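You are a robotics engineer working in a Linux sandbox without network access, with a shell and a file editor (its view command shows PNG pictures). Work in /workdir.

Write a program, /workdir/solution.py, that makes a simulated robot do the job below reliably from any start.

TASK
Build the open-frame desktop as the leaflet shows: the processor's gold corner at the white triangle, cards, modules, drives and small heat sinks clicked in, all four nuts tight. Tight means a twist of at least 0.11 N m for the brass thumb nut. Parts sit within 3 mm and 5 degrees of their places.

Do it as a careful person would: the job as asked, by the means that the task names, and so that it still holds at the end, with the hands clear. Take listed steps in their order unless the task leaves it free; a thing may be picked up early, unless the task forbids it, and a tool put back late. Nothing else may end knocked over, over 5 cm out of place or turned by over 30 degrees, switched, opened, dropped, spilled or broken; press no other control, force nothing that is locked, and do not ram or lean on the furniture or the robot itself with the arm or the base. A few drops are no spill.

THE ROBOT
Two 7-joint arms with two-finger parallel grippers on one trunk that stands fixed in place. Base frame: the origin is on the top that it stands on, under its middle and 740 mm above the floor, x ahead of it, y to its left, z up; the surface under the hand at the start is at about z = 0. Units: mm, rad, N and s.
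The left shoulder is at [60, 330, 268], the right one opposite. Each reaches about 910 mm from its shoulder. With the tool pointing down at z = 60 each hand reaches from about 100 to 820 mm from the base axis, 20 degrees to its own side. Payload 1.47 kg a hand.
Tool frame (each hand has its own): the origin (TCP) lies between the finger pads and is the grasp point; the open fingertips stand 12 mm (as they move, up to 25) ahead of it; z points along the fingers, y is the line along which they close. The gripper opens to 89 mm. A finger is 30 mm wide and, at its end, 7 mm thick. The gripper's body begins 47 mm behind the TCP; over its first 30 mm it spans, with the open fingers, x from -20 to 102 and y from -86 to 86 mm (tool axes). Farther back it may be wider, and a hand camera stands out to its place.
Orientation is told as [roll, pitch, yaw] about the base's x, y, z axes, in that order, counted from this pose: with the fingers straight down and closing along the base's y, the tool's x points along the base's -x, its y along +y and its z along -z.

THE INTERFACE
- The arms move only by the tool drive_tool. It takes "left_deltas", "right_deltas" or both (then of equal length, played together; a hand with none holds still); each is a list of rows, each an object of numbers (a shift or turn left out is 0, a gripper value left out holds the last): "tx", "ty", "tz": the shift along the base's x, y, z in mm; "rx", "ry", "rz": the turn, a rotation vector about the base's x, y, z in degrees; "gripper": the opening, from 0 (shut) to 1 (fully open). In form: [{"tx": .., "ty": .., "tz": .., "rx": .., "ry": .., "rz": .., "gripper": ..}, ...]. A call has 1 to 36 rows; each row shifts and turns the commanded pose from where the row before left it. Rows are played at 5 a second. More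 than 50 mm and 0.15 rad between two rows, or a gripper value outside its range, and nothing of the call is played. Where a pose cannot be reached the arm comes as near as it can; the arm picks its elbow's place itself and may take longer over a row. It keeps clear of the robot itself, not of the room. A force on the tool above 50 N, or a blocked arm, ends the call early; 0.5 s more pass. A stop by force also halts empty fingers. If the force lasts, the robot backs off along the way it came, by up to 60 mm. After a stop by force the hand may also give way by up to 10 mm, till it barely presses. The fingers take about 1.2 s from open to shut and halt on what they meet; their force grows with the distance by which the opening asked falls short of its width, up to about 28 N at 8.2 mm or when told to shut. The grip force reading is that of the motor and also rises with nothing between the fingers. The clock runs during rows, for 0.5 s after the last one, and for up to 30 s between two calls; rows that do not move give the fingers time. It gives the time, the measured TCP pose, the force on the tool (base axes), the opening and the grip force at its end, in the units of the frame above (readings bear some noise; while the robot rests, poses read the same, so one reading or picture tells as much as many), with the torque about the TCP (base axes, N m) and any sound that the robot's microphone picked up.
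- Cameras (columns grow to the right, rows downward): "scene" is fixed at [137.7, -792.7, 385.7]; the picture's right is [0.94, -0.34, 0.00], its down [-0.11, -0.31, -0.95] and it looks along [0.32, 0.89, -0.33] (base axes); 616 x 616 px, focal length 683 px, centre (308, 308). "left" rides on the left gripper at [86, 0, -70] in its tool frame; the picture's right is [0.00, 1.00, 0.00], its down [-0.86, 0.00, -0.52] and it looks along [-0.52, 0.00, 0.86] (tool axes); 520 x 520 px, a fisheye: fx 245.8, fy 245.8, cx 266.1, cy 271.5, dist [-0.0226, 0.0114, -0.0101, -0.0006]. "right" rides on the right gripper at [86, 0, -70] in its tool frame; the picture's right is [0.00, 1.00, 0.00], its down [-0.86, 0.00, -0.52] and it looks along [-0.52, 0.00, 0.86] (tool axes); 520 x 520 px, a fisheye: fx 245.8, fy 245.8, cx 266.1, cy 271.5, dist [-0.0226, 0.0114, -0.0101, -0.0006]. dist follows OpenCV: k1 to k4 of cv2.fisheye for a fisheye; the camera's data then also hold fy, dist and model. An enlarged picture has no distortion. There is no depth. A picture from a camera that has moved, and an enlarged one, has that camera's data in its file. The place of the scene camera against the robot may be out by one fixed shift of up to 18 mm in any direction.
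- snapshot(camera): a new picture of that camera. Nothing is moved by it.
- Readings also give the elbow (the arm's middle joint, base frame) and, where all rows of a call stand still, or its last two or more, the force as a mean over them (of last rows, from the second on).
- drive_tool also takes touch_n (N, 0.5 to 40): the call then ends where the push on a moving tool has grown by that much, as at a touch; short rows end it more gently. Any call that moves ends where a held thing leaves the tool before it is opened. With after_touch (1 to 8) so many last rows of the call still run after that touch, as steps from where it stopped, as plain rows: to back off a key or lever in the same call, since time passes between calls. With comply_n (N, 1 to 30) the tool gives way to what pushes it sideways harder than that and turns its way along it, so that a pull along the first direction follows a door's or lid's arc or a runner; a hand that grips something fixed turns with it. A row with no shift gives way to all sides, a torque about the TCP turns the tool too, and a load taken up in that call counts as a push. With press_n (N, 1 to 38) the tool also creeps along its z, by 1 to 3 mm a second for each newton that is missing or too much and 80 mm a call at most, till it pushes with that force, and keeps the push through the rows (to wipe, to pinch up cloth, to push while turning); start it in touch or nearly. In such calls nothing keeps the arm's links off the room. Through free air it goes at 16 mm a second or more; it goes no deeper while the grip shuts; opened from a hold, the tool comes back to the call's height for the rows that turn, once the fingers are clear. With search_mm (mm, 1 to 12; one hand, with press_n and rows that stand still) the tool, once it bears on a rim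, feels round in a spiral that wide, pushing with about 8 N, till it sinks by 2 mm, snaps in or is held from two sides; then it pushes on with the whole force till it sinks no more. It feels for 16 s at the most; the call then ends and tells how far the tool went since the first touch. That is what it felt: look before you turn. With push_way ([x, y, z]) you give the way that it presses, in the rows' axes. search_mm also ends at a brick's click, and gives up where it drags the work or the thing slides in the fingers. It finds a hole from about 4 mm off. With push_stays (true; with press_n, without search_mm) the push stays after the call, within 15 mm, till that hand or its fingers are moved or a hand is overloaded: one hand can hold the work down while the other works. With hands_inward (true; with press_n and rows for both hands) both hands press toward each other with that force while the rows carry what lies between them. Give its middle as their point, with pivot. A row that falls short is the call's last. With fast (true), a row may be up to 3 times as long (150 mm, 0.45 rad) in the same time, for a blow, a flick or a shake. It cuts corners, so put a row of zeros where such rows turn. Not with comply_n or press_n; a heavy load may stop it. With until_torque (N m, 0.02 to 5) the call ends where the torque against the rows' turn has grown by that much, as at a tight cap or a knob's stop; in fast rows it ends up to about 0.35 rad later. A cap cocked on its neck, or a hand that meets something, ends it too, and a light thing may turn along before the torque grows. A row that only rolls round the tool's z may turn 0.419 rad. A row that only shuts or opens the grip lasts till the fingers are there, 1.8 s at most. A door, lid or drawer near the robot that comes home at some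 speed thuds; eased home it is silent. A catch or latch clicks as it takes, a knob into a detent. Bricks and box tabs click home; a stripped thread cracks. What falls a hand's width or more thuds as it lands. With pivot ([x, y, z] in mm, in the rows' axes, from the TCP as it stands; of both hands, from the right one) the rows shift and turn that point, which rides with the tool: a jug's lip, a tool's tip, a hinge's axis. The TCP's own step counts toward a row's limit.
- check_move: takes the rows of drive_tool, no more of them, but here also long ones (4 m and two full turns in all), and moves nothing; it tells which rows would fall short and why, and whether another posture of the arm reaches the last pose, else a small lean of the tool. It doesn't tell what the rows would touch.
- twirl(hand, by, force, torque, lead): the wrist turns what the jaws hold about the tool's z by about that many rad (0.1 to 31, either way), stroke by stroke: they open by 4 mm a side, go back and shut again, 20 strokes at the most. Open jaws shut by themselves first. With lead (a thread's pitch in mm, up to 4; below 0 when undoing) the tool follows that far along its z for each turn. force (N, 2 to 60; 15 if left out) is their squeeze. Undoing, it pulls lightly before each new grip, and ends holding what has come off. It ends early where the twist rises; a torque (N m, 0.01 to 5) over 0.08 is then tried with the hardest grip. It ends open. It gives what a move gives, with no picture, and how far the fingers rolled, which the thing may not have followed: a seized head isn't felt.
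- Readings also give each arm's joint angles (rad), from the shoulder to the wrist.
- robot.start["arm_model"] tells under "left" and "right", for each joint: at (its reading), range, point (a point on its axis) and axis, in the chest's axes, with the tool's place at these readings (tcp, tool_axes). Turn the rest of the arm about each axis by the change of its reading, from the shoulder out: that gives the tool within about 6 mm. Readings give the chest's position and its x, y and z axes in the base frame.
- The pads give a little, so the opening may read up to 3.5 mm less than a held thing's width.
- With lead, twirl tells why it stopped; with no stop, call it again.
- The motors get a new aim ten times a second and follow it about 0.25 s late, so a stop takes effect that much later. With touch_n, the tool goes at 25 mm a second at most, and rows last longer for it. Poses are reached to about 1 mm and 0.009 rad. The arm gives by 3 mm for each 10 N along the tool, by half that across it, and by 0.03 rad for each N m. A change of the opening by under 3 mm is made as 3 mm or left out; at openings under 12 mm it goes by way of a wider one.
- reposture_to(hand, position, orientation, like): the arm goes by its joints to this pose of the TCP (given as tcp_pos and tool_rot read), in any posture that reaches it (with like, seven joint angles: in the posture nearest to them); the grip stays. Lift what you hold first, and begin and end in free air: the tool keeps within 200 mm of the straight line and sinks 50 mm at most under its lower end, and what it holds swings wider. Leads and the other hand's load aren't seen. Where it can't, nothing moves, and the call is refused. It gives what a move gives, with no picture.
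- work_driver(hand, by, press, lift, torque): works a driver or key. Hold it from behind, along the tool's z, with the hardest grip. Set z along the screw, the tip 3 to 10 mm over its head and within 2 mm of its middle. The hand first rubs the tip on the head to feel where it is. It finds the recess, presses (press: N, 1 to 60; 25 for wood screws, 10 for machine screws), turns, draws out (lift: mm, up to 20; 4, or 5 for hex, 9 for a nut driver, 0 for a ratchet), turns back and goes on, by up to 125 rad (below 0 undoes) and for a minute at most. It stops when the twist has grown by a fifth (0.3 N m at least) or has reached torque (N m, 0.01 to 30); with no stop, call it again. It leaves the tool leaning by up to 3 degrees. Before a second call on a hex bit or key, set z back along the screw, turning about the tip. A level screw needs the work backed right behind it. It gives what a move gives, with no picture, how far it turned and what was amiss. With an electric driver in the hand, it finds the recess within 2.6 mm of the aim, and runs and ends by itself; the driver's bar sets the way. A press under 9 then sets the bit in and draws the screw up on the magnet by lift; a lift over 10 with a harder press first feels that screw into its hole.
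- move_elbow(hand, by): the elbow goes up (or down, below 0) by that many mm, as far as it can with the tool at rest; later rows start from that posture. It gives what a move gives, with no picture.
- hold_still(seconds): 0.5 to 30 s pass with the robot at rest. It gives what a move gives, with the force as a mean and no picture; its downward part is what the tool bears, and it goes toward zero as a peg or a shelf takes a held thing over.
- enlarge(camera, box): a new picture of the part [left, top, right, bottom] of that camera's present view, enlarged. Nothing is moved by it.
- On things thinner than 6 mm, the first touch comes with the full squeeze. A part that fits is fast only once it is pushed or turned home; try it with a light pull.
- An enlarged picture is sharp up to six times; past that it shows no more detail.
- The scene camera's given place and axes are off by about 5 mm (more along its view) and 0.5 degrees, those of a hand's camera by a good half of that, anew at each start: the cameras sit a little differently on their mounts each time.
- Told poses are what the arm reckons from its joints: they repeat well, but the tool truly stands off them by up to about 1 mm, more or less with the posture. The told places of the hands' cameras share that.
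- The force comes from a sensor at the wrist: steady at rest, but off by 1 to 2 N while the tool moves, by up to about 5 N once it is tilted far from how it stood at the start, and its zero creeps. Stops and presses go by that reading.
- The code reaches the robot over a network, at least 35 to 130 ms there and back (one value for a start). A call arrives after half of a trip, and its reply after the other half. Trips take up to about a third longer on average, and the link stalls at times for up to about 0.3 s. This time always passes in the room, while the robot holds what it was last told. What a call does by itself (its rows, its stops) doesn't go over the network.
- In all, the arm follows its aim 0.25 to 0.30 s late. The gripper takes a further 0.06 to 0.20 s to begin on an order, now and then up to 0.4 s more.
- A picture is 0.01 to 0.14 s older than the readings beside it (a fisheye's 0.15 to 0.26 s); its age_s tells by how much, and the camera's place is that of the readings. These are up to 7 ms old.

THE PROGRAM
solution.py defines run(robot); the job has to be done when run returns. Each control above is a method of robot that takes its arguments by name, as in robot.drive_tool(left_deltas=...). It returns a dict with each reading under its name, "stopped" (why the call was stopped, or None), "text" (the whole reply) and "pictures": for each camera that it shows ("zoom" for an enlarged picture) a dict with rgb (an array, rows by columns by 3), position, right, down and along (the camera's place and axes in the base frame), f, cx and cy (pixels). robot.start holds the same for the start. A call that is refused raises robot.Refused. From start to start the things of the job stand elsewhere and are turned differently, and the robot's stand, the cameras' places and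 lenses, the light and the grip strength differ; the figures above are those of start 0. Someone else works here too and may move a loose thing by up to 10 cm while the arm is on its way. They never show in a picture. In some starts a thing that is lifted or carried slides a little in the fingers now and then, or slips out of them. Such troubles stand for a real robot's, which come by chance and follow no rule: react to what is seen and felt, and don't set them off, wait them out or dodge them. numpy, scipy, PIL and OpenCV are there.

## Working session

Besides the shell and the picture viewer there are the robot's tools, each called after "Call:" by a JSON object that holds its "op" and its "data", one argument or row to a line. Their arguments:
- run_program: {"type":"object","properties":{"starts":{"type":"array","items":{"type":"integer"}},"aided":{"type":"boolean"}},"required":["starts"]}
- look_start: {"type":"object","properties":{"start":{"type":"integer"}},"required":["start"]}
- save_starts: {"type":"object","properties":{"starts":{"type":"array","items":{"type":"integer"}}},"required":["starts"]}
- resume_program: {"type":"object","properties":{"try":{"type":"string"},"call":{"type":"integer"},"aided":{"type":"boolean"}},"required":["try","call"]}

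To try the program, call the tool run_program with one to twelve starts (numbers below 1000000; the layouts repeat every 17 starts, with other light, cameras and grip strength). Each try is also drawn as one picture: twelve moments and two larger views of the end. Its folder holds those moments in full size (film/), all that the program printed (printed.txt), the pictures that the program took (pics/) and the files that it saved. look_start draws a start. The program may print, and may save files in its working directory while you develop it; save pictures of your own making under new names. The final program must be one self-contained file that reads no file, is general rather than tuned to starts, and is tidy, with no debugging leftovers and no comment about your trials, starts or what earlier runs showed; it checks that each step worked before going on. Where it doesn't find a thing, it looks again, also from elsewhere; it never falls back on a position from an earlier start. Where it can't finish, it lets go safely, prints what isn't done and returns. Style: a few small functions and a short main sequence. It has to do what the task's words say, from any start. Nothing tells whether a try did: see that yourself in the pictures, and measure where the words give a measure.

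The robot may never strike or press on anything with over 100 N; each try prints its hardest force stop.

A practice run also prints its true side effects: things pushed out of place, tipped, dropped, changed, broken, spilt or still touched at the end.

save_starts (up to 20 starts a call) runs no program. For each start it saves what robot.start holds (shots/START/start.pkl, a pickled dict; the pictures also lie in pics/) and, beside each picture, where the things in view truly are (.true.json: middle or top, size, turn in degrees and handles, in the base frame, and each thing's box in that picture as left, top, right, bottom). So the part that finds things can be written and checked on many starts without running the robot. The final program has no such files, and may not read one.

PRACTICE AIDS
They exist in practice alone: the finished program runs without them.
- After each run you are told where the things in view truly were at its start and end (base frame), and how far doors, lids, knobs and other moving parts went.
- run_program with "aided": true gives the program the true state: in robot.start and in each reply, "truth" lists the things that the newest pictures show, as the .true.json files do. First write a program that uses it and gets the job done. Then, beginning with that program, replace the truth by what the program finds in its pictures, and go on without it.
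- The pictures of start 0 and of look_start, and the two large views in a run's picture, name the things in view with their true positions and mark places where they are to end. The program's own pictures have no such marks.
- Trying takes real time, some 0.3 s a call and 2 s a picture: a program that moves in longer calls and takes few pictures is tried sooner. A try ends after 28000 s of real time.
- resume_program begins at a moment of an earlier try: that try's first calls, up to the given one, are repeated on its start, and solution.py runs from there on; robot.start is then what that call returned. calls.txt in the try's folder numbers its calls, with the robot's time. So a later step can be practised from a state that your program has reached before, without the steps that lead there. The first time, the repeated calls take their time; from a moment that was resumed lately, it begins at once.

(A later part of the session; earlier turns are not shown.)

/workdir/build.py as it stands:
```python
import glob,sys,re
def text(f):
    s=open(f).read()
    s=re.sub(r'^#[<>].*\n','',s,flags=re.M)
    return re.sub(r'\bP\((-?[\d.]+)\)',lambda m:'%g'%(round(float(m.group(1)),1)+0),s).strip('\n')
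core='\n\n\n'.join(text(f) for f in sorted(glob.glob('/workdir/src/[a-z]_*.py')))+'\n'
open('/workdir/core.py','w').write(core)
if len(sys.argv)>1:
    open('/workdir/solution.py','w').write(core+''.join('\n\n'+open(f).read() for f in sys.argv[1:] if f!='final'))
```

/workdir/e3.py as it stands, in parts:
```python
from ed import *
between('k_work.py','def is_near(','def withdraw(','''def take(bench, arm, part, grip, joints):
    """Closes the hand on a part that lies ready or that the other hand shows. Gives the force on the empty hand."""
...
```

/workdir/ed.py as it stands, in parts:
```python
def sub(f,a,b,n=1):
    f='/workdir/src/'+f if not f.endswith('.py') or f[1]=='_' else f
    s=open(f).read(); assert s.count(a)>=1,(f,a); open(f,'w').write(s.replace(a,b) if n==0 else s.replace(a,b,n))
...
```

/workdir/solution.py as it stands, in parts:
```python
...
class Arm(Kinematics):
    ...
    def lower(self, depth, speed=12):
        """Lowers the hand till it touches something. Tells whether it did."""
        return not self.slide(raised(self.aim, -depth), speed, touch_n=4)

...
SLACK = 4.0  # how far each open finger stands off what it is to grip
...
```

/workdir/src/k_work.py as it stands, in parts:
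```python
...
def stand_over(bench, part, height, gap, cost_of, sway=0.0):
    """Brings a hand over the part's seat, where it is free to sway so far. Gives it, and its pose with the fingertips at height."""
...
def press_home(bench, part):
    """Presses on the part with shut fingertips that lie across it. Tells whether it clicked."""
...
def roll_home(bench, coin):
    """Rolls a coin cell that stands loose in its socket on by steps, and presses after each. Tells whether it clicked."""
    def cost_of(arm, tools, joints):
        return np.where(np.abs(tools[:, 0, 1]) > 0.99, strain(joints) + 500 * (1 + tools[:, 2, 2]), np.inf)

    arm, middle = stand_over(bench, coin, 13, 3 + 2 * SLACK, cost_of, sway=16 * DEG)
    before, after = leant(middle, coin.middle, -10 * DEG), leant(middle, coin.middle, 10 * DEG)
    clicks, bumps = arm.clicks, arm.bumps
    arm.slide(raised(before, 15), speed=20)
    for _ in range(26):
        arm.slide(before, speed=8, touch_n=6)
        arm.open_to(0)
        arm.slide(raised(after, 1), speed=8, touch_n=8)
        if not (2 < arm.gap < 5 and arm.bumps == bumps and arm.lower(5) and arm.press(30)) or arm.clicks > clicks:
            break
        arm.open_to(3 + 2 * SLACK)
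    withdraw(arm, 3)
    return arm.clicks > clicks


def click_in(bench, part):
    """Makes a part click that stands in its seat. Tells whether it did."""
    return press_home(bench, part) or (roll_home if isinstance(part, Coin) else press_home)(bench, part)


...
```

Call:
{"op": "run_program", "data": {
  "starts": [104,105,109,103,111,107],
  "aided": true
}}

```text
start 104: the program ran to its end; ended at 599 s after 458 calls; force stops 0; side effects: none; picture: runs/037_start104/film.png
truly, at the start (base frame, mm): computer frame middle [375.0, 140.0, 40.0], turned -90.0 degrees; processor middle [449.0, -175.0, 20.0], turned -84.0 degrees; processor cooler middle [323.0, -92.0, 13.0], turned 160.0 degrees; cooler fan middle [309.0, -223.0, 8.0], turned -89.0 degrees; network card middle [256.0, 507.0, 44.0], turned -101.0 degrees; graphics card middle [352.0, 459.0, 11.0], turned 16.0 degrees; memory stick middle [224.0, 417.0, 26.0], turned -101.0 degrees; memory stick middle [216.0, 373.0, 26.0], turned -101.0 degrees; teal disk drive middle [548.0, -297.0, 61.0], turned -84.0 degrees; orange disk drive middle [503.0, -302.0, 61.0], turned -84.0 degrees; purple disk drive middle [459.0, -307.0, 61.0], turned -84.0 degrees; power module middle [525.0, -222.0, 29.0], turned -84.0 degrees; flash module middle [525.0, -177.0, 30.0], turned -84.0 degrees; coin cell middle [519.0, -132.0, 18.0], turned -84.0 degrees; chipset heat sink middle [117.0, -242.0, 7.0], turned -120.0 degrees; regulator heat sink middle [367.0, -346.0, 8.0], turned 148.0 degrees
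truly, at the end (base frame, mm): computer frame middle [375.0, 140.0, 40.0], turned -90.0 degrees; processor middle [449.0, -176.0, 20.0], turned -84.0 degrees; processor cooler middle [323.0, -92.0, 13.0], turned 160.0 degrees; cooler fan middle [309.0, -223.0, 8.0], turned -89.0 degrees; network card middle [256.0, 507.0, 44.0], turned -101.0 degrees; graphics card middle [352.0, 459.0, 11.0], turned 16.0 degrees; memory stick middle [224.0, 417.0, 26.0], turned -101.0 degrees; memory stick middle [216.0, 373.0, 26.0], turned -101.0 degrees; teal disk drive middle [548.0, -298.0, 61.0], turned -84.0 degrees; orange disk drive middle [503.0, -303.0, 61.0], turned -84.0 degrees; purple disk drive middle [459.0, -308.0, 61.0], turned -84.0 degrees; power module middle [525.0, -223.0, 29.0], turned -84.0 degrees; flash module middle [525.0, -178.0, 30.0], turned -84.0 degrees; coin cell middle [288.0, 282.0, 34.0], turned -90.0 degrees; chipset heat sink middle [117.0, -242.0, 7.0], turned -120.0 degrees; regulator heat sink middle [367.0, -346.0, 8.0], turned 148.0 degrees
rolled (45, [519.0, -133.0, 18.0])
True (3, [288.0, 282.0, 34.0]) [287.5 281.8  34.3]

start 105: the program ran to its end; ended at 624 s after 472 calls; force stops 0; side effects: none; picture: runs/037_start105/film.png
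truly, at the start (base frame, mm): computer frame middle [380.0, 85.0, 40.0], turned -89.0 degrees; processor middle [448.0, -238.0, 20.0], turned -78.0 degrees; processor cooler middle [298.0, -209.0, 13.0], turned 8.0 degrees; cooler fan middle [112.0, 38.0, 8.0], turned -106.0 degrees; network card middle [439.0, 491.0, 12.0], turned 1.0 degrees; graphics card middle [343.0, 407.0, 44.0], turned -90.0 degrees; memory stick middle [345.0, 359.0, 26.0], turned -90.0 degrees; memory stick middle [345.0, 315.0, 26.0], turned -90.0 degrees; teal disk drive middle [558.0, -350.0, 61.0], turned -78.0 degrees; orange disk drive middle [513.0, -360.0, 61.0], turned -78.0 degrees; purple disk drive middle [469.0, -369.0, 61.0], turned -78.0 degrees; power module middle [527.0, -278.0, 29.0], turned -78.0 degrees; flash module middle [523.0, -233.0, 30.0], turned -78.0 degrees; coin cell middle [513.0, -189.0, 18.0], turned -78.0 degrees; chipset heat sink middle [179.0, -300.0, 7.0], turned -160.0 degrees; regulator heat sink middle [349.0, -314.0, 8.0], turned -82.0 degrees
truly, at the end (base frame, mm): computer frame middle [380.0, 85.0, 40.0], turned -89.0 degrees; processor middle [448.0, -238.0, 20.0], turned -78.0 degrees; processor cooler middle [298.0, -209.0, 13.0], turned 8.0 degrees; cooler fan middle [112.0, 38.0, 8.0], turned -106.0 degrees; network card middle [439.0, 491.0, 12.0], turned 1.0 degrees; graphics card middle [343.0, 407.0, 44.0], turned -90.0 degrees; memory stick middle [345.0, 359.0, 26.0], turned -90.0 degrees; memory stick middle [345.0, 315.0, 26.0], turned -90.0 degrees; teal disk drive middle [558.0, -350.0, 61.0], turned -78.0 degrees; orange disk drive middle [514.0, -359.0, 61.0], turned -78.0 degrees; purple disk drive middle [470.0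, -368.0, 61.0], turned -78.0 degrees; power module middle [528.0, -278.0, 29.0], turned -79.0 degrees; flash module middle [524.0, -232.0, 30.0], turned -78.0 degrees; coin cell middle [291.0, 226.0, 34.0], turned -89.0 degrees; chipset heat sink middle [179.0, -300.0, 7.0], turned -160.0 degrees; regulator heat sink middle [349.0, -314.0, 8.0], turned -82.0 degrees
rolled (40, [514.0, -188.0, 18.0])
True (8, [291.0, 226.0, 34.0]) [289.9 225.5  34.3]

start 109: the program ran to its end; ended at 331 s after 215 calls; force stops 0; side effects: none; picture: runs/037_start109/film.png
truly, at the start (base frame, mm): computer frame middle [328.0, 122.0, 40.0], turned -87.0 degrees; processor middle [365.0, -185.0, 20.0], turned -82.0 degrees; processor cooler middle [268.0, -265.0, 13.0], turned -93.0 degrees; cooler fan middle [48.0, -107.0, 8.0], turned 56.0 degrees; network card middle [267.0, 553.0, 12.0], turned 70.0 degrees; graphics card middle [406.0, 443.0, 11.0], turned -25.0 degrees; memory stick middle [295.0, 409.0, 26.0], turned -90.0 degrees; memory stick middle [295.0, 365.0, 26.0], turned -90.0 degrees; teal disk drive middle [467.0, -304.0, 61.0], turned -82.0 degrees; orange disk drive middle [423.0, -310.0, 61.0], turned -82.0 degrees; purple disk drive middle [378.0, -316.0, 61.0], turned -82.0 degrees; power module middle [549.0, -180.0, 7.0], turned 15.0 degrees; flash module middle [441.0, -184.0, 30.0], turned -82.0 degrees; coin cell middle [433.0, -140.0, 18.0], turned -82.0 degrees; chipset heat sink middle [122.0, -262.0, 7.0], turned -95.0 degrees; regulator heat sink middle [240.0, -344.0, 8.0], turned 104.0 degrees
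truly, at the end (base frame, mm): computer frame middle [328.0, 122.0, 40.0], turned -87.0 degrees; processor middle [365.0, -184.0, 20.0], turned -82.0 degrees; processor cooler middle [268.0, -265.0, 13.0], turned -93.0 degrees; cooler fan middle [48.0, -107.0, 8.0], turned 56.0 degrees; network card middle [267.0, 553.0, 12.0], turned 70.0 degrees; graphics card middle [406.0, 443.0, 11.0], turned -25.0 degrees; memory stick middle [295.0, 409.0, 26.0], turned -90.0 degrees; memory stick middle [295.0, 365.0, 26.0], turned -90.0 degrees; teal disk drive middle [467.0, -303.0, 61.0], turned -82.0 degrees; orange disk drive middle [423.0, -309.0, 61.0], turned -82.0 degrees; purple disk drive middle [378.0, -316.0, 61.0], turned -82.0 degrees; power module middle [549.0, -180.0, 7.0], turned 15.0 degrees; flash module middle [440.0, -183.0, 30.0], turned -82.0 degrees; coin cell middle [232.0, 258.0, 34.0], turned -87.0 degrees; chipset heat sink middle [122.0, -262.0, 7.0], turned -95.0 degrees; regulator heat sink middle [240.0, -344.0, 8.0], turned 104.0 degrees
rolled (45, [434.0, -139.0, 18.0])
True (4, [232.0, 258.0, 34.0]) [231.9 258.6  34.6]

start 103: the program ran to its end; ended at 526 s after 379 calls; force stops 0; side effects: none; picture: runs/037_start103/film.png
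truly, at the start (base frame, mm): computer frame middle [380.0, 247.0, 40.0], turned -90.0 degrees; processor middle [441.0, -79.0, 20.0], turned -87.0 degrees; processor cooler middle [247.0, -5.0, 13.0], turned 91.0 degrees; cooler fan middle [91.0, -208.0, 8.0], turned 38.0 degrees; network card middle [381.0, 667.0, 8.0], turned 173.0 degrees; graphics card middle [478.0, 550.0, 8.0], turned 98.0 degrees; memory stick middle [345.0, 509.0, 26.0], turned -90.0 degrees; memory stick middle [345.0, 465.0, 26.0], turned -90.0 degrees; teal disk drive middle [534.0, -206.0, 61.0], turned -87.0 degrees; orange disk drive middle [489.0, -209.0, 61.0], turned -87.0 degrees; purple disk drive middle [444.0, -211.0, 61.0], turned -87.0 degrees; power module middle [515.0, -130.0, 29.0], turned -87.0 degrees; flash module middle [517.0, -85.0, 30.0], turned -87.0 degrees; coin cell middle [513.0, -40.0, 18.0], turned -87.0 degrees; chipset heat sink middle [285.0, -138.0, 7.0], turned -155.0 degrees; regulator heat sink middle [234.0, -248.0, 8.0], turned 177.0 degrees
truly, at the end (base frame, mm): computer frame middle [380.0, 247.0, 40.0], turned -90.0 degrees; processor middle [442.0, -79.0, 20.0], turned -87.0 degrees; processor cooler middle [247.0, -5.0, 13.0], turned 91.0 degrees; cooler fan middle [91.0, -208.0, 8.0], turned 38.0 degrees; network card middle [381.0, 667.0, 8.0], turned 173.0 degrees; graphics card middle [478.0, 550.0, 8.0], turned 98.0 degrees; memory stick middle [345.0, 509.0, 26.0], turned -90.0 degrees; memory stick middle [345.0, 465.0, 26.0], turned -90.0 degrees; teal disk drive middle [534.0, -206.0, 61.0], turned -87.0 degrees; orange disk drive middle [489.0, -209.0, 61.0], turned -87.0 degrees; purple disk drive middle [445.0, -211.0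, 61.0], turned -87.0 degrees; power module middle [515.0, -130.0, 29.0], turned -87.0 degrees; flash module middle [518.0, -85.0, 30.0], turned -87.0 degrees; coin cell middle [292.0, 388.0, 34.0], turned -90.0 degrees; chipset heat sink middle [285.0, -138.0, 7.0], turned -155.0 degrees; regulator heat sink middle [234.0, -248.0, 8.0], turned 177.0 degrees
rolled (61, [514.0, -41.0, 18.0])
True (8, [292.0, 388.0, 34.0]) [290.7 388.6  35.7]

start 111: the program ran to its end; ended at 1018 s after 658 calls; force stops 0; side effects: none; picture: runs/037_start111/film.png
truly, at the start (base frame, mm): computer frame middle [329.0, 121.0, 40.0], turned -83.0 degrees; processor middle [430.0, -145.0, 20.0], turned -90.0 degrees; processor cooler middle [113.0, -135.0, 13.0], turned 9.0 degrees; cooler fan middle [239.0, -125.0, 8.0], turned -82.0 degrees; network card middle [387.0, 514.0, 19.0], turned -55.0 degrees; graphics card middle [383.0, 450.0, 44.0], turned -88.0 degrees; memory stick middle [387.0, 402.0, 26.0], turned -87.0 degrees; memory stick middle [389.0, 358.0, 26.0], turned -87.0 degrees; teal disk drive middle [515.0, -277.0, 61.0], turned -90.0 degrees; orange disk drive middle [470.0, -277.0, 61.0], turned -90.0 degrees; purple disk drive middle [425.0, -277.0, 61.0], turned -90.0 degrees; power module middle [589.0, -184.0, 7.0], turned 4.0 degrees; flash module middle [505.0, -155.0, 30.0], turned -90.0 degrees; coin cell middle [504.0, -110.0, 18.0], turned -90.0 degrees; chipset heat sink middle [251.0, -304.0, 7.0], turned -73.0 degrees; regulator heat sink middle [316.0, -333.0, 8.0], turned 77.0 degrees
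truly, at the end (base frame, mm): computer frame middle [329.0, 121.0, 40.0], turned -83.0 degrees; processor middle [430.0, -145.0, 20.0], turned -90.0 degrees; processor cooler middle [113.0, -135.0, 13.0], turned 9.0 degrees; cooler fan middle [239.0, -125.0, 8.0], turned -82.0 degrees; network card middle [387.0, 514.0, 19.0], turned -55.0 degrees; graphics card middle [383.0, 450.0, 44.0], turned -88.0 degrees; memory stick middle [387.0, 402.0, 26.0], turned -87.0 degrees; memory stick middle [389.0, 358.0, 26.0], turned -87.0 degrees; teal disk drive middle [515.0, -277.0, 61.0], turned -90.0 degrees; orange disk drive middle [470.0, -277.0, 61.0], turned -90.0 degrees; purple disk drive middle [425.0, -277.0, 61.0], turned -90.0 degrees; power module middle [589.0, -184.0, 7.0], turned 4.0 degrees; flash module middle [505.0, -154.0, 30.0], turned -90.0 degrees; coin cell middle [223.0, 251.0, 34.0], turned -83.0 degrees; chipset heat sink middle [251.0, -304.0, 7.0], turned -73.0 degrees; regulator heat sink middle [316.0, -333.0, 8.0], turned 77.0 degrees
rolled (45, [505.0, -109.0, 18.0])
coin cell: the coin cell is not home
coin cell: the fingers missed the coin cell
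coin cell: the coin cell is no longer where it was
FAILED coin cell
True (45, [223.0, 251.0, 34.0]) [ 103.1 -155.8   35.3]

start 107: the program ran to its end; ended at 1093 s after 654 calls; force stops 0; side effects: none; picture: runs/037_start107/film.png
truly, at the start (base frame, mm): computer frame middle [296.0, 230.0, 40.0], turned -87.0 degrees; processor middle [447.0, -81.0, 20.0], turned -87.0 degrees; processor cooler middle [336.0, -149.0, 13.0], turned -86.0 degrees; cooler fan middle [133.0, -199.0, 8.0], turned 121.0 degrees; network card middle [470.0, 629.0, 44.0], turned -90.0 degrees; graphics card middle [454.0, 582.0, 44.0], turned -91.0 degrees; memory stick middle [455.0, 535.0, 26.0], turned -90.0 degrees; memory stick middle [455.0, 491.0, 26.0], turned -90.0 degrees; teal disk drive middle [540.0, -208.0, 61.0], turned -87.0 degrees; orange disk drive middle [495.0, -210.0, 61.0], turned -87.0 degrees; purple disk drive middle [450.0, -213.0, 61.0], turned -87.0 degrees; power module middle [576.0, -150.0, 10.0], turned 43.0 degrees; flash module middle [522.0, -87.0, 30.0], turned -87.0 degrees; coin cell middle [519.0, -42.0, 18.0], turned -87.0 degrees; chipset heat sink middle [249.0, -253.0, 7.0], turned 57.0 degrees; regulator heat sink middle [369.0, -252.0, 8.0], turned -147.0 degrees
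truly, at the end (base frame, mm): computer frame middle [296.0, 230.0, 40.0], turned -87.0 degrees; processor middle [451.0, -81.0, 20.0], turned -88.0 degrees; processor cooler middle [336.0, -149.0, 13.0], turned -86.0 degrees; cooler fan middle [133.0, -199.0, 8.0], turned 121.0 degrees; network card middle [470.0, 629.0, 44.0], turned -90.0 degrees; graphics card middle [454.0, 582.0, 44.0], turned -91.0 degrees; memory stick middle [455.0, 535.0, 26.0], turned -90.0 degrees; memory stick middle [455.0, 491.0, 26.0], turned -90.0 degrees; teal disk drive middle [541.0, -210.0, 61.0], turned -88.0 degrees; orange disk drive middle [496.0, -212.0, 61.0], turned -88.0 degrees; purple disk drive middle [451.0, -213.0, 61.0], turned -88.0 degrees; power module middle [579.0, -152.0, 10.0], turned 42.0 degrees; flash module middle [527.0, -88.0, 30.0], turned -88.0 degrees; coin cell middle [202.0, 368.0, 34.0], turned -87.0 degrees; chipset heat sink middle [249.0, -253.0, 7.0], turned 57.0 degrees; regulator heat sink middle [369.0, -252.0, 8.0], turned -147.0 degrees
rolled (45, [520.0, -43.0, 18.0])
coin cell: no hand gets at the coin cell
coin cell: the fingers missed the coin cell
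coin cell: the fingers missed the coin cell
coin cell: no hand gets at the coin cell
FAILED coin cell
True (45, [202.0, 368.0, 34.0]) [200.8 366.5  33.8]
```

```bash
cd /workdir; for s in 104 105 109 103 111; do echo "## $s"; grep -E "^TILT|PRESSED|ROLLED|SAY|snap|HARD|outside" runs/037_start$s/dev.txt | sed -E 's/^TILT \(([0-9]+|None),.*/\1/; s/.*snap.*/<snap>/' | cut -c1-50 | tr '\n' ' '; echo; grep JOINTS runs/037_start$s/dev.txt | sed -n '3p;$p'; done; sed -n '/PRESSED/,$p' runs/037_start111/dev.txt | grep -v hold_ | cut -c1-200 | sed -n 1,50p
```

```text
## 104
SAY rolled (45, [519.0, -133.0, 18.0]) 29 29 press_home PRESSED False (19.0s) 47 65 84 103 121 136 154 172 169 151 133 116 97 79 61 43 16 <snap> 3 roll_home ROLLED True (477.6s) SAY True (3, [288.0, 282.0, 34.0]) [287.5 281.8  3 
JOINTS right [ 1.34  0.76 -0.09  1.46 -0.16  0.86  1.38] 30.0
JOINTS right [ 1.28  0.76 -0.01  1.45 -0.21  0.88  1.4 ] 30.0
## 105
SAY rolled (40, [514.0, -188.0, 18.0]) 32 27 press_home PRESSED False (28.0s) 45 63 82 100 119 138 157 176 165 147 131 115 96 79 61 44 <snap> 8 roll_home ROLLED True (469.9s) SAY True (8, [291.0, 226.0, 34.0]) [289.9 225.5  3 
JOINTS right [ 1.31  0.59 -0.09  1.77 -0.19  0.71  1.36] 30.0
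JOINTS right [ 1.22  0.59  0.01  1.76 -0.27  0.74  1.41] 30.0
## 109
SAY rolled (45, [434.0, -139.0, 18.0]) 50 48 press_home PRESSED False (25.9s) 27 <snap> 4 roll_home ROLLED True (67.8s) SAY True (4, [232.0, 258.0, 34.0]) [231.9 258.6  3 
JOINTS right [ 1.3   0.68 -0.04  1.59  0.08  0.88  1.16] 30.0
JOINTS right [ 1.29  0.67 -0.03  1.59  0.07  0.87  1.17] 30.0
## 103
SAY rolled (61, [514.0, -41.0, 18.0]) 48 44 press_home PRESSED False (18.9s) 63 81 99 117 136 152 171 171 153 134 116 102 84 70 50 29 <snap> 8 roll_home ROLLED True (339.8s) SAY True (8, [292.0, 388.0, 34.0]) [290.7 388.6  3 
JOINTS left [-0.63 -0.48  0.5   3.    0.36  0.64 -0.49] 30.0
JOINTS left [-0.78 -0.52  0.69  2.99  0.52  0.68 -0.6 ] 30.0
## 111
SAY rolled (45, [505.0, -109.0, 18.0]) 50 54 press_home PRESSED False (27.9s) 50 roll_home ROLLED False (40.2s) SAY coin cell: the coin cell is not home SAY coin cell: the fingers missed the coin cell SAY coin cell: the coin cell is no longer where it SAY True (45, [223.0, 251.0, 34.0]) [ 103.1 -155.8 
JOINTS right [1.21 0.7  0.02 1.53 0.2  0.99 0.99] 30.0
JOINTS right [1.21 0.7  0.02 1.53 0.2  0.99 0.99] 30.0
press_home PRESSED False (27.9s)
  177 t288 drive r 1x{gripper: 0.12} {} -> [224.4, 252.1, 105.1] F [0.0, 0.1, 0.0] g 10.8 
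  178 t289 repos r  {hand: right} -> [252.9, 250.5, 141.8] F [0.3, 0.4, -0.3] g 10.8 
  179 t292 repos r  {hand: right} -> [229.6, 254.1, 100.6] F [0.1, 0.4, -0.5] g 10.8 
  fit check_frame #181 q0.50 d [-1.38, -0.71, 0.93] [0.1, -0.1, 0.1] f699 err 
  182 t295 drive r 7x{tx: 3.04, ty: -0.32, tz: -25.45, rx: -1.1, ry: 9.86, rz: 0.08} {} -> [233.2, 253.8, 76.0] F [-0.3, 0.3, -0.3] g 10.8 
  183 t298 drive r 10x{tz: -15.0} {touch_n: 6} -> [232.6, 252.9, 60.2] F [-0.2, 0.2, -0.1] g 10.8 
  184 t299 drive r 1x{gripper: 0.0} {} -> [233.0, 252.4, 60.3] F [-0.5, -3.0, 0.9] g 7.2 
  185 t301 drive r 7x{tx: -9.37, ty: -1.13, tz: 3.15, rx: 2.39, ry: -19.86, rz: -0.04} {touch_n: 8} -> [227.3, 252.2, 60.3] F [0.4, -0.4, 0.4] g 3.2 {'stopped': ' the force on the tool changed by as m
  186 t302 drive r 3x{tz: -5.0} {touch_n: 4} -> [227.5, 251.9, 59.5] F [0.4, 0.0, 0.2] g 3.2 {'stopped': ' the force on the tool changed by as much as was asked;'}
  187 t302 drive r 1x{tz: -2.0} {} -> [227.5, 251.9, 59.5] F [-0.5, -1.8, 3.6] g 3.2 
  188 t303 drive r 1x{tx: -0.09, ty: -0.18, tz: -2.85} {} -> [227.5, 251.9, 59.5] F [-1.1, -2.8, 7.9] g 3.2 
  189 t304 drive r 1x{tx: -0.15, ty: -0.28, tz: -3.92} {} -> [227.5, 252.2, 59.5] F [-2.2, -6.2, 14.8] g 3.2 
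  190 t305 drive r 1x{tx: -0.26, ty: -0.83, tz: -4.0} {} -> [227.5, 252.2, 59.5] F [-2.5, -8.5, 20.8] g 3.2 
  191 t306 drive r 1x{tx: -0.29, ty: -1.0, tz: -3.76} {} -> [227.5, 252.2, 59.5] F [-3.1, -9.5, 24.8] g 3.2 
  192 t307 drive r 1x{tx: -0.35, ty: -1.0, tz: -2.16} {} -> [227.5, 252.1, 59.4] F [-2.9, -9.9, 28.9] g 3.6 
  193 t308 drive r 4x{tx: 1.14, ty: 3.49, tz: 18.59, rx: 0.68, ry: 0.02, rz: -0.08} {} -> [227.7, 251.7, 59.4] F [0.4, -0.2, 0.7] g 3.2 
TILT (50, [224.0, 251.0, 34.0])
JOINTS right [1.21 0.7  0.02 1.53 0.2  0.99 0.99] 30.0
  195 t310 drive r 1x{gripper: 0.12} {} -> [227.6, 251.7, 59.3] F [0.0, 0.1, -0.2] g 10.8 
  196 t311 drive r 4x{tx: 5.35, ty: 1.28, tz: 0.96, rx: -1.93, ry: 11.47, rz: 0.12} {touch_n: 6} -> [231.8, 252.7, 59.8] F [-0.1, 0.3, -0.1] g 10.8 
  197 t312 drive r 1x{gripper: 0.0} {} -> [233.1, 252.3, 60.0] F [1.1, -1.2, -0.2] g 8.0 
  198 t314 drive r 7x{tx: -9.37, ty: -1.13, tz: 3.15, rx: 2.39, ry: -19.86, rz: -0.04} {touch_n: 8} -> [223.4, 251.4, 63.5] F [0.4, -1.5, -0.3] g 3.2 
  199 t316 drive r 3x{tz: -5.0} {touch_n: 4} -> [223.4, 251.2, 58.9] F [0.1, -0.7, 0.9] g 3.2 
  200 t317 drive r 1x{gripper: 0.12} {} -> [223.5, 251.3, 57.8] F [-0.1, 0.0, 0.2] g 10.8 
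  201 t319 drive r 4x{tx: 3.58, ty: -1.1, tz: 64.19, rx: 0.35, ry: 0.29} {} -> [227.2, 250.3, 121.6] F [0.2, 0.3, -0.4] g 10.8 
roll_home ROLLED False (40.2s)
SAY coin cell: the coin cell is not home
  202 t320 repos r  {hand: right} -> [466.6, -19.6, 432.3] F [-0.2, 0.5, 0.2] g 10.8 
  203 t323 repos r  {hand: right} -> [332.3, -329.7, 622.9] F [0.5, 0.6, 0.5] g 10.8 
  204 t326 repos l  {hand: left} -> [235.8, 301.7, 208.7] F [0.3, 0.5, -0.2] g 88.8 
  207 t329 repos l  {hand: left} -> [224.4, 340.7, 193.3] F [0.2, 0.3, -0.3] g 88.8 
  210 t333 repos l  {hand: left} -> [274.7, 254.2, 208.8] F [0.2, 0.2, 0.0] g 88.8 
STATE s212 call 212 real 723 cpu 176
  truth [(212, [223.0, 251.0, 34.0], 45)]
search coin cell r22 q0.10 at [222.9, 251.9, 33.2] up [0.09, -0.6, -0.79] err [-0.1, 0.9, -0.8] (7.1s)
  213 t344 repos l  {hand: left} -> [188.7, 431.2, 301.9] F [0.2, 0.4, -0.4] g 88.8 
  214 t345 repos l  {hand: left} -> [184.9, 439.9, 310.0] F [0.2, 0.2, 0.0] g 88.8 
  217 t347 repos l  {hand: left} -> [192.8, 435.0, 348.9] F [0.4, 0.2, -0.1] g 88.8 
  218 t349 repos l  {hand: left} -> [355.6, 421.2, 311.2] F [0.0, 0.5, -0.4] g 88.8 
  221 t351 repos l  {hand: left} -> [509.8, 415.9, 311.0] F [0.3, 0.3, -0.3] g 88.8 
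  224 t354 repos l  {hand: left} -> [351.8, 137.9, 273.5] F [0.0, 0.2, -0.1] g 88.8 
  225 t356 repos l  {hand: left} -> [109.7, 94.8, 261.0] F [0.0, 0.0, -0.4] g 88.8 
  228 t359 repos l  {hand: left} -> [357.6, 219.1, 309.9] F [0.2, 0.0, -0.1] g 88.8 
  231 t361 repos l  {hand: left} -> [522.1, 217.7, 312.4] F [0.1, 0.4, -0.1] g 88.8 
  234 t365 repos l  {hand: left} -> [120.4, 8.1, 310.3] F [0.3, 0.3, -0.1] g 88.8 
  237 t368 repos l  {hand: left} -> [292.0, 14.0, 310.5] F [0.0, 0.2, -0.1] g 88.8 
  240 t371 repos l  {hand: left} -> [480.3, 16.8, 310.1] F [0.2, 0.3, -0.6] g 88.8 
  243 t376 repos l  {hand: left} -> [332.6, 330.2, 622.8] F [0.1, 0.5, -0.6] g 88.8 
  244 t379 repos r  {hand: right} -> [182.9, -165.0, 310.9] F [0.0, 0.2, 0.2] g 10.8 
```

```bash
cd /workdir && python3 - <<'E'
from ed import sub, between
sub('k_work.py','stand_over(bench, coin, 13, 3 + 2 * SLACK','stand_over(bench, coin, 14.5, 3 + 2 * SLACK')
sub('k_work.py','arm.bumps == bumps and arm.lower(5) and','arm.bumps == bumps and arm.lower(8) and')
sub('k_work.py','''    return press_home(bench, part) or (roll_home if isinstance(part, Coin) else press_home)(bench, part)
''','''    means = (press_home, roll_home, roll_home) if isinstance(part, Coin) else (press_home, press_home)
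    return any(way(bench, part) for way in means)
''')
E
python3 build.py final; python3 -m pyflakes solution.py 2>&1 | head; grep -n -i -E "debug|trial|todo|start [0-9]|run [0-9]|open\(|pickle|print\(" solution.py; awk 'length>140' solution.py | wc -l; wc solution.py; sed -n 60,163p src/a_geometry.py | grep -v '^$' | head -40; cat src/b_shapes.py
```

```text
python3.13: No module named pyflakes
2234:            print(f"{part.name}: {trouble}")
2286:        print(trouble)
2289:    print("Not done: " + ", ".join(undone) if undone else "The desktop is built.")
5
  2289  15014 121385 solution.py
def turned(poses, vectors):
    return vectors @ np.swapaxes(poses[..., :3, :3], -1, -2)
def placed(poses, points):
    return turned(poses, points) + (poses[..., None, :3, 3] if np.ndim(points) > 1 else poses[..., :3, 3])
def nudged(poses, steps):
    """Poses shifted along and turned about the outer axes, each about its own origin."""
    out = pose(turn=steps[..., 3:]) @ poses
    out[..., :3, 3] = poses[..., :3, 3] + steps[..., :3]
    return out
def step_between(start, goal):
    """The step by which nudged takes start to goal."""
    return np.concatenate([goal[..., :3, 3] - start[..., :3, 3], turn_of(goal @ inv(start))], -1)
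def ring(middle, radius, count=8):
    angles = np.arange(count) * 2 * np.pi / count
    return middle + radius * np.c_[np.cos(angles), np.sin(angles), 0 * angles]
def turns_about(axis, count):
    return pose(turn=np.arange(count)[:, None] * 2 * np.pi / count * axis)
def levelled(place, height):
    """The pose at another height, with its z turned to the vertical."""
    axis = place[:3, 2]
    return nudged(place, np.r_[0, 0, height - place[2, 3], np.cross(axis, np.sign(axis[2]) * Z)])
def raised(poses, height):
    return pose(height * Z) @ poses
def backed(tools, distance):
    return tools @ pose(-distance * Z)
@dataclass
class Boxes:
    """Rounded boxes: the poses of their middles (..., n, 4, 4), half sizes (n, 3) and rounding radii (n)."""
    poses: np.ndarray
    half: np.ndarray
    radius: np.ndarray
    @staticmethod
    def of(rows):
        """From rows of x0, x1, y0, y1, z0, z1 and, if wanted, a radius that is added all round."""
        rows = np.array([tuple(row) + (0,) * (7 - len(row)) for row in rows], float).reshape(-1, 7)
        low, high = rows[:, 0:6:2], rows[:, 1:6:2]
        return Boxes(pose((low + high) / 2), np.abs(high - low) / 2, rows[:, 6])
    def at(self, poses):
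        return Boxes(poses[..., None, :, :] @ self.poses, self.half, self.radius)
    def __add__(self, other):
# ---------------------------------------------------------------- shapes

# Colours as they show beside the table's blue: red, green, blue, then how far hue and brightness may differ.
COLOURS = {"table": (95, 122, 150, 0.06, 0.4), "grey": (128, 138, 144, 0.07, 0.42), "black": (24, 29, 34, 0.08, 0.45),
           "white": (180, 185, 186, 0.08, 0.42), "dark": (48, 56, 64, 0.07, 0.5), "green": (34, 86, 54, 0.17, 0.42),
           "gold": (180, 155, 50, 0.22, 0.5), "brass": (112, 90, 30, 0.24, 0.5), "yellow": (100, 95, 26, 0.22, 0.5),
           "red": (145, 32, 29, 0.3, 0.5), "blue": (24, 64, 140, 0.2, 0.5), "orange": (215, 130, 48, 0.2, 0.45),
           "teal": (42, 160, 165, 0.2, 0.45), "purple": (125, 70, 178, 0.18, 0.45), "steel": (85, 95, 104, 0.08, 0.9),
           "ochre": (118, 102, 42, 0.26, 0.55), "any": (110, 120, 125, 0.6, 1.0)}
PALETTE = np.array(list(COLOURS.values()))
WHITE, GOLD = list(COLOURS).index("white"), list(COLOURS).index("gold")


def prism(colour, outline, low, high, axis=2):
    """A convex outline drawn out along an axis: its colour and its two rings of corners."""
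    return colour, np.array([np.roll(np.c_[outline, np.full(len(outline), h)], axis + 1, 1) for h in (low, high)], float)


def box(colour, x0, x1, y0, y1, z0, z1):
    return prism(colour, [(x0, y0), (x1, y0), (x1, y1), (x0, y1)], z0, z1)


def block(colour, x, y, x_size, y_size, z0, z1):
    return box(colour, x - x_size / 2, x + x_size / 2, y - y_size / 2, y + y_size / 2, z0, z1)


def rod(colour, u, v, radius, low, high, axis=2):
    return prism(colour, ring((u, v, 0), 1.01 * radius, 16)[:, :2], low, high, axis)


def moved(solids, place):
    return [(colour, placed(place, rings)) for colour, rings in solids]


def massive(solids):
    """The corners of the solids, but for mere markings."""
    return [rings for _, rings in solids if np.ptp(rings, axis=(0, 1)).min() > 0.6]


def bounds(solids):
    return Boxes.of(np.c_[rings.min((0, 1)), rings.max((0, 1))].ravel() for rings in massive(solids))


class Shape:
    """Convex solids, with points spread over their edges and faces."""

    def __init__(self, solids):
        self.solids = solids
        self.corners = np.vstack([rings.reshape(-1, 3) for _, rings in solids])
        self.low, self.high = self.corners.min(0), self.corners.max(0)
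        self.middle, self.radius = (self.low + self.high) / 2, np.linalg.norm(self.high - self.low) / 2
        self.faces, self.first_faces, colours = [], [], []
        for colour, (low, high) in solids:
            self.first_faces.append(len(self.faces))
            self.faces += [low, high] + list(np.stack([low, np.roll(low, 1, 0), np.roll(high, 1, 0), high], 1))
            colours += [list(COLOURS).index(colour)] * (len(low) + 2)
        self.colours = np.array(colours)
        self.owners = np.searchsorted(self.first_faces, np.arange(len(colours)), "right") - 1
        normals = unit(np.array([np.cross(face[1] - face[0], face[2] - face[0]) for face in self.faces]))
        middles = np.array([face.mean(0) for face in self.faces])
        outward = middles - np.array([rings.mean((0, 1)) for _, rings in solids])[self.owners]
        self.normals = normals * np.sign((normals * outward).sum(1))[:, None]
        self.offsets = (self.normals * middles).sum(1)

    def depth_inside(self, points):
        return -np.maximum.reduceat(points @ self.normals.T - self.offsets, self.first_faces, 1).min(1)

    @cached_property
    def edges(self):
        """Points on the edges, and the edges' directions."""
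        ends = np.concatenate([np.stack(pair, 1) for _, (low, high) in self.solids for pair in
                               ((low, np.roll(low, 1, 0)), (high, np.roll(high, 1, 0)), (low, high))])
        shares = np.concatenate([np.repeat((1, 1, 4 / max(4, len(low))), len(low)) for _, (low, _) in self.solids])
        lengths = np.linalg.norm(ends[:, 1] - ends[:, 0], axis=1) * shares
        marks = np.arange(0.3, lengths.sum(), max(np.sqrt(self.radius) / 6, lengths.sum() / 6000))
        which = np.searchsorted(np.cumsum(lengths), marks)
        along = unit(ends[which, 1] - ends[which, 0])
        points = ends[which, 1] - along * ((np.cumsum(lengths)[which] - marks) / shares[which])[:, None]
        free = self.depth_inside(points) < 0.02
        return points[free], along[free]

    @cached_property
    def skin(self):
        """Points spread evenly over the open surface, and the faces that they lie on."""
        fans = [(k, face[0], face[i], face[i + 1]) for k, face in enumerate(self.faces) for i in range(1, len(face) - 1)]
        faces, a, b, c = (np.array(column) for column in zip(*fans))
        areas = np.linalg.norm(np.cross(b - a, c - a), axis=1)
        which = RNG.choice(len(fans), 2500, p=areas / areas.sum())
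        points = (RNG.dirichlet((1, 1, 1), len(which))[..., None] * np.stack([a, b, c], 1)[which]).sum(1)
        free = np.all([self.depth_inside(points + lift * self.normals[faces[which]]) < 0 for lift in (0.3, 2.5)], 0)
        return points[free], faces[which][free]

    def cast(self, origin, rays):
        """How far rays from the origin go till they meet the shape, and the faces that they meet."""
        depths, faces = np.full(len(rays), np.inf), np.zeros(len(rays), int)
        slabs = (np.array([self.low, self.high])[:, None] - origin) / (rays + 1e-12)
        near = np.flatnonzero(slabs.min(0).max(1) <= slabs.max(0).min(1) + 0.01)
        if len(near):
            rates = self.normals.astype(np.float32) @ rays[near].T.astype(np.float32) + np.float32(1e-12)
            steps = (self.offsets - self.normals @ origin).astype(np.float32)[:, None] / rates
            entries = np.where(rates < 0, steps, np.float32(-1))
            entry = np.maximum.reduceat(entries, self.first_faces)
            leave = np.minimum.reduceat(np.where(rates > 0, steps, np.float32(1e9)), self.first_faces)
            entry[(entry > leave) | (entry < 0)] = np.inf
            depths[near] = entry.min(0)
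            faces[near] = ((entries == entry.min(0)) & (self.owners[:, None] == entry.argmin(0))).argmax(0)
        return depths, faces
```

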